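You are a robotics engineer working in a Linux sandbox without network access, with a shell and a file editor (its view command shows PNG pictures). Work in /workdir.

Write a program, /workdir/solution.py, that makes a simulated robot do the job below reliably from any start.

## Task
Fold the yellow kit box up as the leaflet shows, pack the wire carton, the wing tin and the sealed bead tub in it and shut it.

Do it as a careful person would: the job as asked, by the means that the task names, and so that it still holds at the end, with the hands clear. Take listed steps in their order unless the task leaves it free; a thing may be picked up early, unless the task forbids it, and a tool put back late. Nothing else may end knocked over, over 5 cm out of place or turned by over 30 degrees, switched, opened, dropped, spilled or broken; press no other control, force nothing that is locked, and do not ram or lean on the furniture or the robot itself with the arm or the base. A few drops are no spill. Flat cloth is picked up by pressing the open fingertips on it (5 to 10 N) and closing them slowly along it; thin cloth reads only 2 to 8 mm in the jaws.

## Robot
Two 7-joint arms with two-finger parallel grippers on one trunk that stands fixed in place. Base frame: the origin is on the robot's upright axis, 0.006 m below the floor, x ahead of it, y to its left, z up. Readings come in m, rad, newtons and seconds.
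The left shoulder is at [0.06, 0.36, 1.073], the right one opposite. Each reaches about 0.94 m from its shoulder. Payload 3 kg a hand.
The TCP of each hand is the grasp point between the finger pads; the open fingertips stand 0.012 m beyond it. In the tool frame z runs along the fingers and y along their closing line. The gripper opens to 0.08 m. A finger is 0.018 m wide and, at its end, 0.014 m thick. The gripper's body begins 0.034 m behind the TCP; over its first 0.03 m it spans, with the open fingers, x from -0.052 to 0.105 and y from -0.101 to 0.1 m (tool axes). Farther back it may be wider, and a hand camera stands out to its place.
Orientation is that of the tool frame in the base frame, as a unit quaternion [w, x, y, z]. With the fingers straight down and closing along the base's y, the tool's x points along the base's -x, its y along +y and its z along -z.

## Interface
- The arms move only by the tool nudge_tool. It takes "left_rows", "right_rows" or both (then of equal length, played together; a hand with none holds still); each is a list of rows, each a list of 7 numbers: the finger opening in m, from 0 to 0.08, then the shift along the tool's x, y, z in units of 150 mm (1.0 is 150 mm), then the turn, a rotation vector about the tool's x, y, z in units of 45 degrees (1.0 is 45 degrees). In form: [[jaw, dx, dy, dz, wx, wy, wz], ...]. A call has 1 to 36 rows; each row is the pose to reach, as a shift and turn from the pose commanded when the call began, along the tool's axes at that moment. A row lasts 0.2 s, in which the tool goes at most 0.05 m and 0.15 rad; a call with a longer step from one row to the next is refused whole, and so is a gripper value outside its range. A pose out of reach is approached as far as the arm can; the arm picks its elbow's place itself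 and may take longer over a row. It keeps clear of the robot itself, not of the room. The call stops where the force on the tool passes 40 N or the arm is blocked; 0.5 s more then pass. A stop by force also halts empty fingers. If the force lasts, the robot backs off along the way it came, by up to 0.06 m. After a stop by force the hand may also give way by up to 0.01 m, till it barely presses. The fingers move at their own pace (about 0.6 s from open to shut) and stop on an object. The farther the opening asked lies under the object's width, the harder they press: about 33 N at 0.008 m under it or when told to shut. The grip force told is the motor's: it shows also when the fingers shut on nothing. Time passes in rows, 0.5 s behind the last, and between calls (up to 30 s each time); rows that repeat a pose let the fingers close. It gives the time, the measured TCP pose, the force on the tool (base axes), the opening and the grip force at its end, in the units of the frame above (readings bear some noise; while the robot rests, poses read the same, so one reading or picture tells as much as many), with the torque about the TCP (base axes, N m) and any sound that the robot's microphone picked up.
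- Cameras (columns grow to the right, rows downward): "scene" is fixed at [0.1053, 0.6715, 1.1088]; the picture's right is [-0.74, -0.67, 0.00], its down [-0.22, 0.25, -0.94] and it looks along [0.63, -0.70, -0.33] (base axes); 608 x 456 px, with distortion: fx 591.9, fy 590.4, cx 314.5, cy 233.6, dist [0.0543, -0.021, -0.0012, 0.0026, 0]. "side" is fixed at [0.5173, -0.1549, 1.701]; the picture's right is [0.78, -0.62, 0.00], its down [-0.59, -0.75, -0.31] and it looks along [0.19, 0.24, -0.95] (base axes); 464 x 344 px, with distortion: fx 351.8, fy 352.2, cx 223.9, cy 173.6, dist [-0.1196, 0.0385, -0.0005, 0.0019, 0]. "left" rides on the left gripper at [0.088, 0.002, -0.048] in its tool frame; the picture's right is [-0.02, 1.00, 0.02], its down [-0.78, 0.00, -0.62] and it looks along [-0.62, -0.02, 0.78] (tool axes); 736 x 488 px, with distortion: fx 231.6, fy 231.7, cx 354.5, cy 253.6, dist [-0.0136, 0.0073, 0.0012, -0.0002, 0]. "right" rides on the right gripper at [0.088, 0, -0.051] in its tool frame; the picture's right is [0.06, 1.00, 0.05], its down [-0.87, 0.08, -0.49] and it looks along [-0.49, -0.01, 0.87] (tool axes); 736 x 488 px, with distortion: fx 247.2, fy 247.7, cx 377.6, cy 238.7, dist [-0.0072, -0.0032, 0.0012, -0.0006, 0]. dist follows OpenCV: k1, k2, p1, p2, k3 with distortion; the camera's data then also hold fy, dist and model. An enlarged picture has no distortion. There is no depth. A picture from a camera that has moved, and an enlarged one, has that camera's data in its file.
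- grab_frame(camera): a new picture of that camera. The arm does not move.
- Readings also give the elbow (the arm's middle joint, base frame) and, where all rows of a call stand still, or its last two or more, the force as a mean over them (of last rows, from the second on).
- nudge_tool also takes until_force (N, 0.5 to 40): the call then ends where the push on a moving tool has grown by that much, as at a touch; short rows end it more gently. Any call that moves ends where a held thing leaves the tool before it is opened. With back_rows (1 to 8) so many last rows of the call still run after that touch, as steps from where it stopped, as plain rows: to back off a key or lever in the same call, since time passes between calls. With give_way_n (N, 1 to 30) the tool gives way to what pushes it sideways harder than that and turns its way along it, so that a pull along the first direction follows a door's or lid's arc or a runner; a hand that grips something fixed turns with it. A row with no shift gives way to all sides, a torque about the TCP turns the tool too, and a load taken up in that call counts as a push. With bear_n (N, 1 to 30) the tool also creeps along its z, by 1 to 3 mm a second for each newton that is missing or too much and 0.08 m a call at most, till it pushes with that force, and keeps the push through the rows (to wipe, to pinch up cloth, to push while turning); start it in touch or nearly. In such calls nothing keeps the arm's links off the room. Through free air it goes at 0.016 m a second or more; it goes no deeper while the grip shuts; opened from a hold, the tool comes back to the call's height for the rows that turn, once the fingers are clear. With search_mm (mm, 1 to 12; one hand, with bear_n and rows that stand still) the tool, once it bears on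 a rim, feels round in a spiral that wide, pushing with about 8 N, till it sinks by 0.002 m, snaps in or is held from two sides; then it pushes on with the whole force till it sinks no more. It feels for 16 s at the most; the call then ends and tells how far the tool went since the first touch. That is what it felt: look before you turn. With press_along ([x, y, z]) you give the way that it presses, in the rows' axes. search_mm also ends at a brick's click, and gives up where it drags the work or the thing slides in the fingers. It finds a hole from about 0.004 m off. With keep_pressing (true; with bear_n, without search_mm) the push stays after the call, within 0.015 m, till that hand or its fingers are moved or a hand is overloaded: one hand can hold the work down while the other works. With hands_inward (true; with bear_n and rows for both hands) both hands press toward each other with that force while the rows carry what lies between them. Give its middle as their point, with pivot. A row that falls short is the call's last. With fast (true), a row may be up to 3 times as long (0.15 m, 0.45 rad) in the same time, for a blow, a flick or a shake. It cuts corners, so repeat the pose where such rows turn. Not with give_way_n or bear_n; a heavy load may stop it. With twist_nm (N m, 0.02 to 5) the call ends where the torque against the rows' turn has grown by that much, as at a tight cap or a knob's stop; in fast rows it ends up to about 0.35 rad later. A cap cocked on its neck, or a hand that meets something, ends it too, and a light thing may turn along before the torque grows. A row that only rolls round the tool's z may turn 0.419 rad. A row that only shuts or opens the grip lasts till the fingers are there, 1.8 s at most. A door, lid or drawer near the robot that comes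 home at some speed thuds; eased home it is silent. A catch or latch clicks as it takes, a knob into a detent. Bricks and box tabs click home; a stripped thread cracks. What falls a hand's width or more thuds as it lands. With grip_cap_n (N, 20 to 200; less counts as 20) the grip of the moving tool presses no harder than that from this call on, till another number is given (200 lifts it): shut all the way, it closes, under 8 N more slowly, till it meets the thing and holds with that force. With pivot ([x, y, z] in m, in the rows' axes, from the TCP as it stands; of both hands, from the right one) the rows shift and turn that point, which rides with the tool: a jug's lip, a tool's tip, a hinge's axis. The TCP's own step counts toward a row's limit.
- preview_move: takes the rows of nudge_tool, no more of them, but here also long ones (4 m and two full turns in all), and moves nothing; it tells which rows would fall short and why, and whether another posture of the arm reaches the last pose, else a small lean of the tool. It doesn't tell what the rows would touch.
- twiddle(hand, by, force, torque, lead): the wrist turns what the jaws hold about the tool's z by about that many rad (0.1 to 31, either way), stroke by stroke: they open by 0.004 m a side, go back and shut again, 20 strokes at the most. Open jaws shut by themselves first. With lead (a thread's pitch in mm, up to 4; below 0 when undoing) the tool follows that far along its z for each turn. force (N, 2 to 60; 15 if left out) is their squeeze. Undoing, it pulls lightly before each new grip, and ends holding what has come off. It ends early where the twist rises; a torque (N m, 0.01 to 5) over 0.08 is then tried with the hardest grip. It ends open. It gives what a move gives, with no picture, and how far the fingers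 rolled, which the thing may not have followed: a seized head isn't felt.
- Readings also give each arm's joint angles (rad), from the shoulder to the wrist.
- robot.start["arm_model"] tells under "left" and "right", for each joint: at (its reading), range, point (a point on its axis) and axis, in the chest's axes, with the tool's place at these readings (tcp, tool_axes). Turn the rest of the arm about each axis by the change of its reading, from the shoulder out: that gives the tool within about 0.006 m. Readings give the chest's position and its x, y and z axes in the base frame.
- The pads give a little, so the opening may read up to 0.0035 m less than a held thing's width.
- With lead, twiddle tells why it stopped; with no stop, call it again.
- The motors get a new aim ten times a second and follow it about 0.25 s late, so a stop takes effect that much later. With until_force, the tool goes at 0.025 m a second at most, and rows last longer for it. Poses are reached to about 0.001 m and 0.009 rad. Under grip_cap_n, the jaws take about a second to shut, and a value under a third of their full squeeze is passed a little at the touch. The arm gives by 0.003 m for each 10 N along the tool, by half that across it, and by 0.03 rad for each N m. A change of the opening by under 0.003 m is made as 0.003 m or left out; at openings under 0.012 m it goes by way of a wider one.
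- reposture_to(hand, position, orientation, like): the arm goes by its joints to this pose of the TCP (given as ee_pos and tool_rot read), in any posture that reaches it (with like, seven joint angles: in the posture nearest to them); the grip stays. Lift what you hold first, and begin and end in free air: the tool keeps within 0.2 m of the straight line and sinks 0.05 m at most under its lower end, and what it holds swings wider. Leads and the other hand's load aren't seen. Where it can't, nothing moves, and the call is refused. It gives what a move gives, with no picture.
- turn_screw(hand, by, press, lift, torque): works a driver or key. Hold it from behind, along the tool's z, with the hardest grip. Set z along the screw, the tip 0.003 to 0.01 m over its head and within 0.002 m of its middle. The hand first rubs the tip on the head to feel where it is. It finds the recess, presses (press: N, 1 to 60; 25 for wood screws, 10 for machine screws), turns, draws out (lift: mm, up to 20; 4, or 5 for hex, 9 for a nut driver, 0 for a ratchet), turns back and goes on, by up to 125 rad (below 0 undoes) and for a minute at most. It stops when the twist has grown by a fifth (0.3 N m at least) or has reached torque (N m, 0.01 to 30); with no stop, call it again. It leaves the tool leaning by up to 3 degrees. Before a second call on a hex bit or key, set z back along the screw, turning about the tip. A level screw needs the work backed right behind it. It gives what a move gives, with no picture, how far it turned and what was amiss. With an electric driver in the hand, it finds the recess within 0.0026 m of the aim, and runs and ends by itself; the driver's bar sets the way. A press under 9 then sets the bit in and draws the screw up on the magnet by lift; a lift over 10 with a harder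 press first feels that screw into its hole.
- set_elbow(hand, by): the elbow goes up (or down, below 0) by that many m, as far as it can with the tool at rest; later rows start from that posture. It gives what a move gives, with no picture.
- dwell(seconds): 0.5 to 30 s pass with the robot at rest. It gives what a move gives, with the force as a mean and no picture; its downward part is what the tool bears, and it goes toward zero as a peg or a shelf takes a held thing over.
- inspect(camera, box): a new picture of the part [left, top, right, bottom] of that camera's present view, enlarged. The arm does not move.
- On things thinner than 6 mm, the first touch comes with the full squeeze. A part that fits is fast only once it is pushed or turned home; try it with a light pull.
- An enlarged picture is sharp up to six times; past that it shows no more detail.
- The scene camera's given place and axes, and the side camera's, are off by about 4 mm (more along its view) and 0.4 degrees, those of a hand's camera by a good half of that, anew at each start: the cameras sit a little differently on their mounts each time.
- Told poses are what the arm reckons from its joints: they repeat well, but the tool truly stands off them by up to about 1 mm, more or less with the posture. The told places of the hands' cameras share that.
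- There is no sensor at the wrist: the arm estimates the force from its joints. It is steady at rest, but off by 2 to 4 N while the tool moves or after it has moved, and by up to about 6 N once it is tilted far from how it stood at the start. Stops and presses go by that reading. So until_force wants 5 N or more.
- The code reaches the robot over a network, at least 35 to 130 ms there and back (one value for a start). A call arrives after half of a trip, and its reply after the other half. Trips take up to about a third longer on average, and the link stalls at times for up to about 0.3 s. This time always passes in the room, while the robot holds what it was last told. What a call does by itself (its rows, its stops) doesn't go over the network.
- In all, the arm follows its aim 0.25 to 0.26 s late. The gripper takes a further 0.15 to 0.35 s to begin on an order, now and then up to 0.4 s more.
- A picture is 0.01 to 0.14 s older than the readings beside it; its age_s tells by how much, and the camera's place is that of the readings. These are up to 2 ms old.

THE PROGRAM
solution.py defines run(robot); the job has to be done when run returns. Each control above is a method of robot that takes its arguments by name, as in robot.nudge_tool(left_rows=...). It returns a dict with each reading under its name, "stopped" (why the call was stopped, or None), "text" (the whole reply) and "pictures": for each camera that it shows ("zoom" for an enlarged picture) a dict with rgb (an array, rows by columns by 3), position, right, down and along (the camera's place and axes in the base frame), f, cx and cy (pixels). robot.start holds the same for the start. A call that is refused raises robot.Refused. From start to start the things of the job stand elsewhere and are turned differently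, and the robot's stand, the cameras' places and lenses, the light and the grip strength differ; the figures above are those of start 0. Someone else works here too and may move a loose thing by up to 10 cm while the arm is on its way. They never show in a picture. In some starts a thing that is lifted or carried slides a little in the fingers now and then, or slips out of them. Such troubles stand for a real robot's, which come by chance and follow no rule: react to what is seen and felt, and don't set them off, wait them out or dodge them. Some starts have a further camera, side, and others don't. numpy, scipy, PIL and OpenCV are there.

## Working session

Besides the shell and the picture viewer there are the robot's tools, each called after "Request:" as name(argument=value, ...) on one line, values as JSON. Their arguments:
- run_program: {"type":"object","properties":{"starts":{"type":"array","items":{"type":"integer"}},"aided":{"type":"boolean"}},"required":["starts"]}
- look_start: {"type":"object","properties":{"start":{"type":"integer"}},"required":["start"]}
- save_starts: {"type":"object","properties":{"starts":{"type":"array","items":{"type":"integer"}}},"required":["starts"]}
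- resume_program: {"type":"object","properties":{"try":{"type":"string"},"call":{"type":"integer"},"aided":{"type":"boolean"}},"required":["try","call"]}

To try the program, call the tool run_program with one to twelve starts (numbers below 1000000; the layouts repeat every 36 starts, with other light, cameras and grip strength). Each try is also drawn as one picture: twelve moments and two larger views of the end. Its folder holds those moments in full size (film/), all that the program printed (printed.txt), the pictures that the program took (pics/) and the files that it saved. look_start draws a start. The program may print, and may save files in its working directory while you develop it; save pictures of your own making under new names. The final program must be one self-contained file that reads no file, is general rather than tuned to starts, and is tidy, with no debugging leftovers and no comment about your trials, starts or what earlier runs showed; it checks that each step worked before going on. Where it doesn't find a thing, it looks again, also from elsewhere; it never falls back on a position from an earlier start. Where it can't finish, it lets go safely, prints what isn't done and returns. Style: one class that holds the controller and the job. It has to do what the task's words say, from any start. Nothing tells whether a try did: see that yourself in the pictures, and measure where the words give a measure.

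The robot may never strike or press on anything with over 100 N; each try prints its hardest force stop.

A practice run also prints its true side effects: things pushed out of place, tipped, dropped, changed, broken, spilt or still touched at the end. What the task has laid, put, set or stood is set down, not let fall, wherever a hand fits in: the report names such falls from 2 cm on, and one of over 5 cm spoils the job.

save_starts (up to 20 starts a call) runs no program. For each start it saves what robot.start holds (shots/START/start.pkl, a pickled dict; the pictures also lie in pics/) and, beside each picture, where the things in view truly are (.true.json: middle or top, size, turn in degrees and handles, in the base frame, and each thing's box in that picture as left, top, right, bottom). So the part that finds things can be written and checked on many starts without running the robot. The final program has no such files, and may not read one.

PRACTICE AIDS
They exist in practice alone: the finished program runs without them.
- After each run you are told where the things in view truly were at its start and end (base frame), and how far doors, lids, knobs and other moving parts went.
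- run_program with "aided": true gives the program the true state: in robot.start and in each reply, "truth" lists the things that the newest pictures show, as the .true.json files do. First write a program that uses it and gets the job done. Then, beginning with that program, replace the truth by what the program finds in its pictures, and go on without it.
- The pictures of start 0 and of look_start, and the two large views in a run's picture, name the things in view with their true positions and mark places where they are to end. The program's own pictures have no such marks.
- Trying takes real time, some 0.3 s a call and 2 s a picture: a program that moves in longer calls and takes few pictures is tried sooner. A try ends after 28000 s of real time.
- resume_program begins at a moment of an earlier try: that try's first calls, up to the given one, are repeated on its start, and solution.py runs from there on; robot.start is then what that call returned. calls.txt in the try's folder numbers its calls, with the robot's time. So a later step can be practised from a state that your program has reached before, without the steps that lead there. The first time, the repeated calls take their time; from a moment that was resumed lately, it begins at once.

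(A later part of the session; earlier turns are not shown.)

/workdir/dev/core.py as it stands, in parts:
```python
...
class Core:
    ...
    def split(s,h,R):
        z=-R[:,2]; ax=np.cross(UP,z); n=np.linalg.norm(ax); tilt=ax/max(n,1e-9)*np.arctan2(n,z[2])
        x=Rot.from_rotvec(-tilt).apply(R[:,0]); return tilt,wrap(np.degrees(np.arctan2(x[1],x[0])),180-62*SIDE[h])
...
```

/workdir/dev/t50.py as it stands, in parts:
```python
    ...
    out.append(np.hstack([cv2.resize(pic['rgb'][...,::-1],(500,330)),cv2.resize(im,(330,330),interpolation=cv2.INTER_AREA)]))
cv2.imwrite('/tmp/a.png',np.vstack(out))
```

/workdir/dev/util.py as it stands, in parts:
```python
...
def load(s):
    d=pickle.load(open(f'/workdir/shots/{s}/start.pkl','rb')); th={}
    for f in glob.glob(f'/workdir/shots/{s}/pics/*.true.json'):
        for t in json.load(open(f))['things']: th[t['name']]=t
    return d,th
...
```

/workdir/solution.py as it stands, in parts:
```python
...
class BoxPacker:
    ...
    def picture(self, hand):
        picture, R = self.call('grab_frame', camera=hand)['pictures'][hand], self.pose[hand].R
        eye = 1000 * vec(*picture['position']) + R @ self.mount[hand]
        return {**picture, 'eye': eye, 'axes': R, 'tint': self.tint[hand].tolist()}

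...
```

View /workdir/runs/096_start923728/film.png

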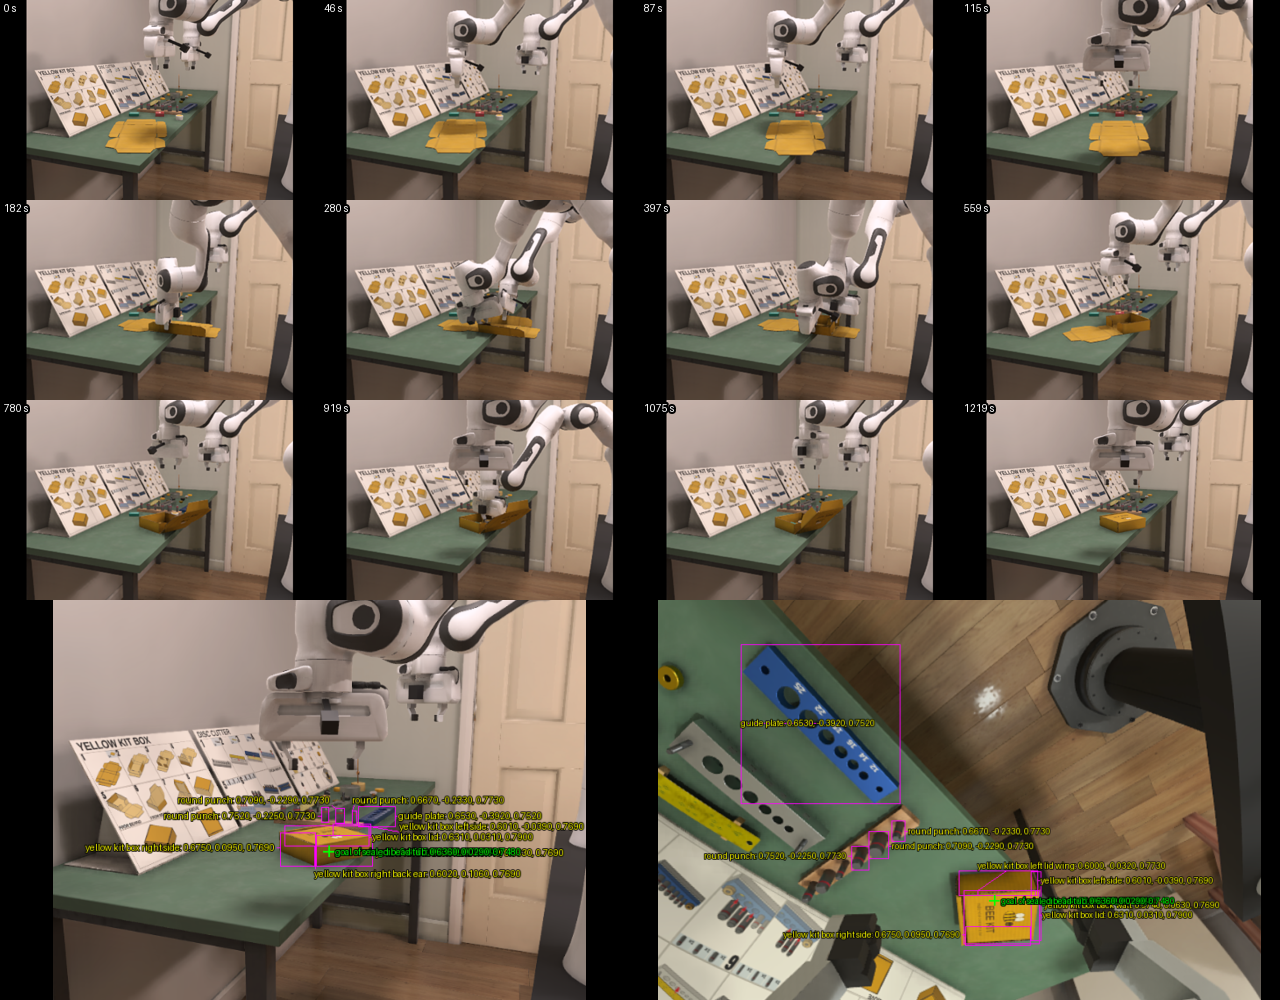

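```bash
cd /workdir && python3 - <<'E'
import glob,cv2,numpy as np
tiles=[]
for s in (30,31,32,33,34,35,619267,366436,628072,923728):
    fs=sorted(glob.glob(f'runs/096_start{s}/pics/*.png'))
    t=[]
    for f in (fs[-4],fs[-1]):
        im=cv2.imread(f); h,w=im.shape[:2]
        im=cv2.resize(im[0:int(.75*h),int(.2*w):int(.8*w)],(300,240),interpolation=cv2.INTER_AREA); t.append(im)
    cv2.putText(t[0],str(s),(4,20),0,.7,(255,255,255),2); tiles.append(np.hstack(t))
    c=[l.split()[3] for l in open(f'runs/096_start{s}/calls.txt')]
    print(s,'back-to-back pictures at calls',[i+1 for i in range(len(c)-1) if c[i]==c[i+1]=='grab_frame'])
cv2.imwrite('/tmp/a.png',np.vstack([np.hstack(tiles[i:i+2]) for i in range(0,10,2)]))
E
cmp solution.py runs/096_start30/solution.py && echo same; awk 'NF>4' runs/096_*/calls.txt | head -5
```

```text
30 back-to-back pictures at calls [25, 355, 397, 455]
31 back-to-back pictures at calls [25, 355, 460, 518]
32 back-to-back pictures at calls [25, 355, 399, 440]
33 back-to-back pictures at calls [25, 405, 447, 488]
34 back-to-back pictures at calls [25, 364, 407, 464]
35 back-to-back pictures at calls [25, 354, 398, 440]
619267 back-to-back pictures at calls [25, 352, 514, 572]
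366436 back-to-back pictures at calls [24, 354, 394, 435]
628072 back-to-back pictures at calls [25, 353, 397, 438]
923728 back-to-back pictures at calls [25, 352, 411, 452]
same
```

View /tmp/a.png

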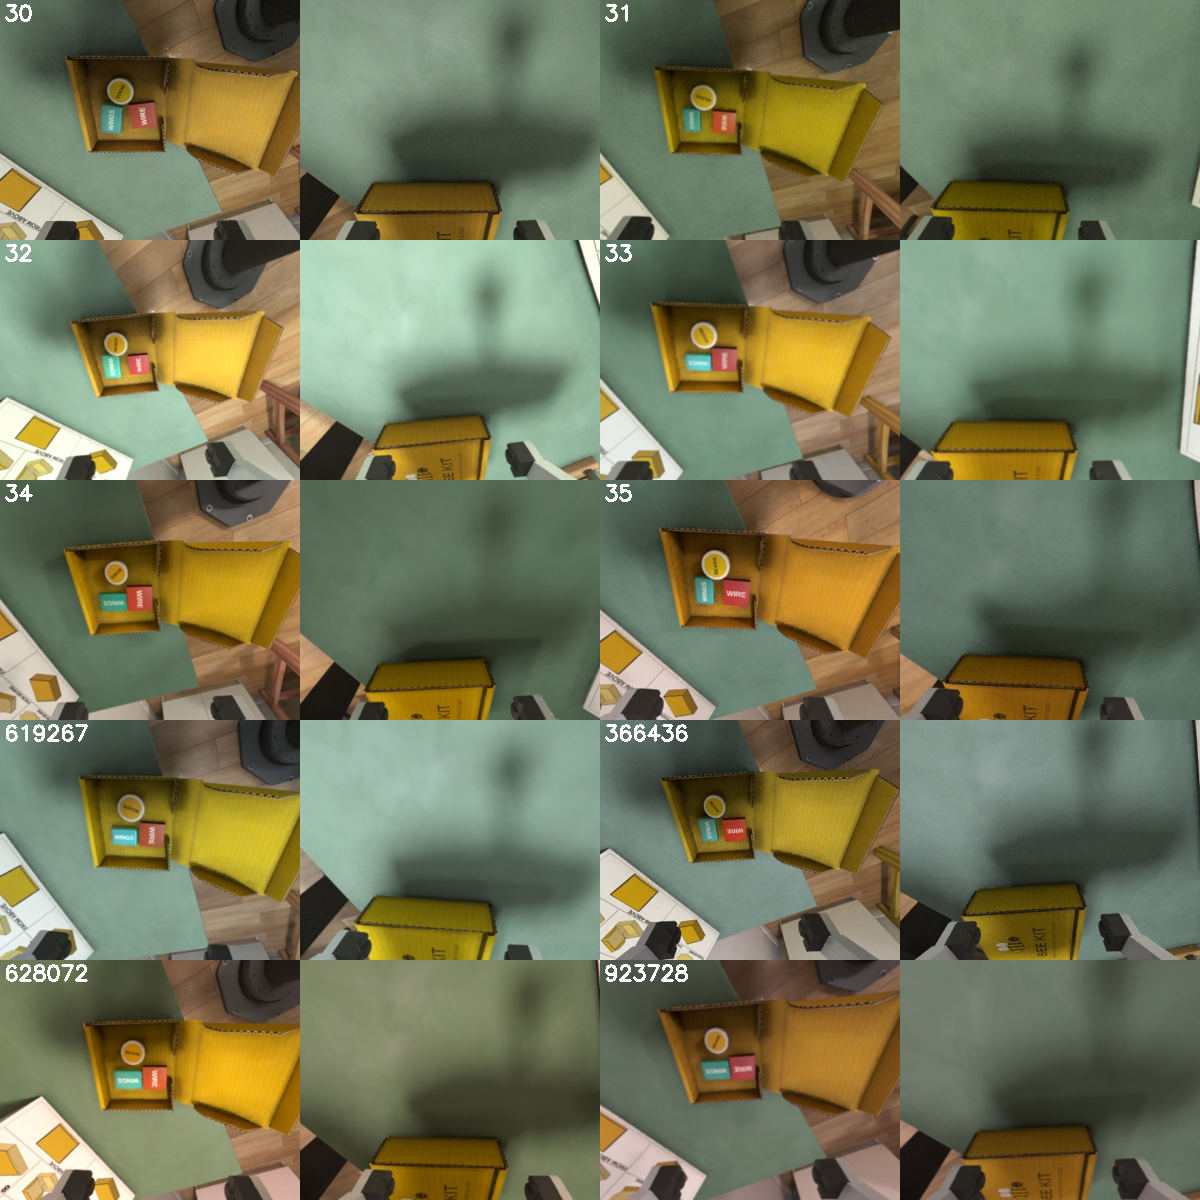

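```bash
cd /workdir && python3 - <<'E'
import glob,cv2,json,numpy as np
for s,a,b in ((32,300,400),(31,355,461),(33,0,406),(619267,352,515)):
    c=''.join(l.split()[3][0] for l in open(f'runs/096_start{s}/calls.txt')); print(s,c[a:b])
rows=[]
for s in (31,33,619267):
    t=[]
    for f in sorted(glob.glob(f'runs/096_start{s}/pics/*.json')):
        d=json.load(open(f)); p=d.get('position')
        if p and p[2]<.92 and 'scene' not in f:
            im=cv2.resize(cv2.imread(f[:-4]+'png')[60:440,150:600],(200,170),interpolation=cv2.INTER_AREA)
            cv2.putText(im,f'{s} '+f.split('/')[-1][:5],(3,14),0,.5,(0,0,255),1); t.append(im)
    t=t[:-1]; t+=[t[0]*0]*(-len(t)%7); rows+=[np.hstack(t[i:i+7]) for i in range(0,len(t),7)]
cv2.imwrite('/tmp/a.png',np.vstack(rows))
E
```

```text
32 nndnnnnnnnrnrngrngnrnnnnnnnnrngrngrrngrnngnrngnnnnnnnnggnnnnnnrrngrngrngrngrrngrnngnrngnnnnnnnnnnngg
31 gnnnnnnrrngrngrngrngrrngrnngnrngnrngrnngnrngnnnnnrngrnngnrngnnnnnrngrnngnrngnnnnnrngrnngnrnrngnnnnnnnnnngg
33 rrngrngnrnnnrngrngrngrrnggrngrngrnrnnnrngrngnrnnnrngrngnrnnnrngrngnrnnnrngrngnrnnnrngrngrrngrngrnrnnnndnnnnrngrngnrnnnnnnnnrngrngrnrnnnndnnnnrrngrngrnrnnnnnrnnndnnrnnndnnrnnnrrngrngnrnnnnnrnndnnnrnnndnnrnnndnnrnnnrngrngnrnnnnnrnnnndnnnnrnnnrngrngnrnnnnnnnnrngrngnrnnnnnrnnnnnnrnnnnnnnrrngrngrnrnnnnnnnnnrrngrngnrnnnnnnnnrngrngrnrnnnnrnnnndnnnnnnnrnrngrngnrnnnnnnnnrngrngrrngrnngnrngnrngrnngnrngnnnnnnnnnngg
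619267 gnnnnnnrrngrngrngrngrrngrnngnrngnrngrnngnrngnnnnnrngrnngnrngnnnnnrngrnngnrngnnnnnrngrnngnrnrngnnnnnnnnnrrngrngnrnnnnnnnnrngrngrrngrnngnrngnrngrnngnrnrngnnnnnnnnngg
```

View /tmp/a.png

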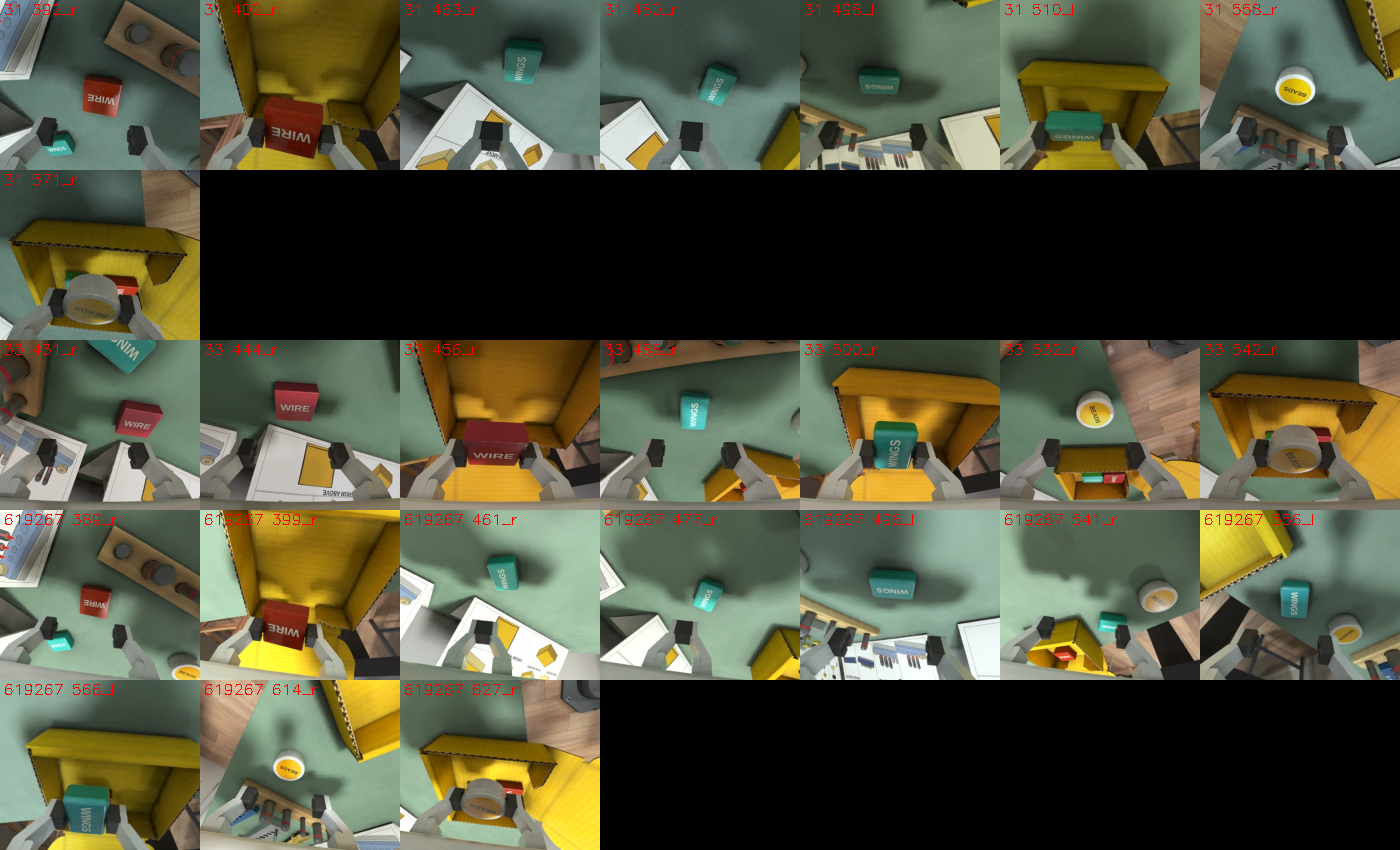

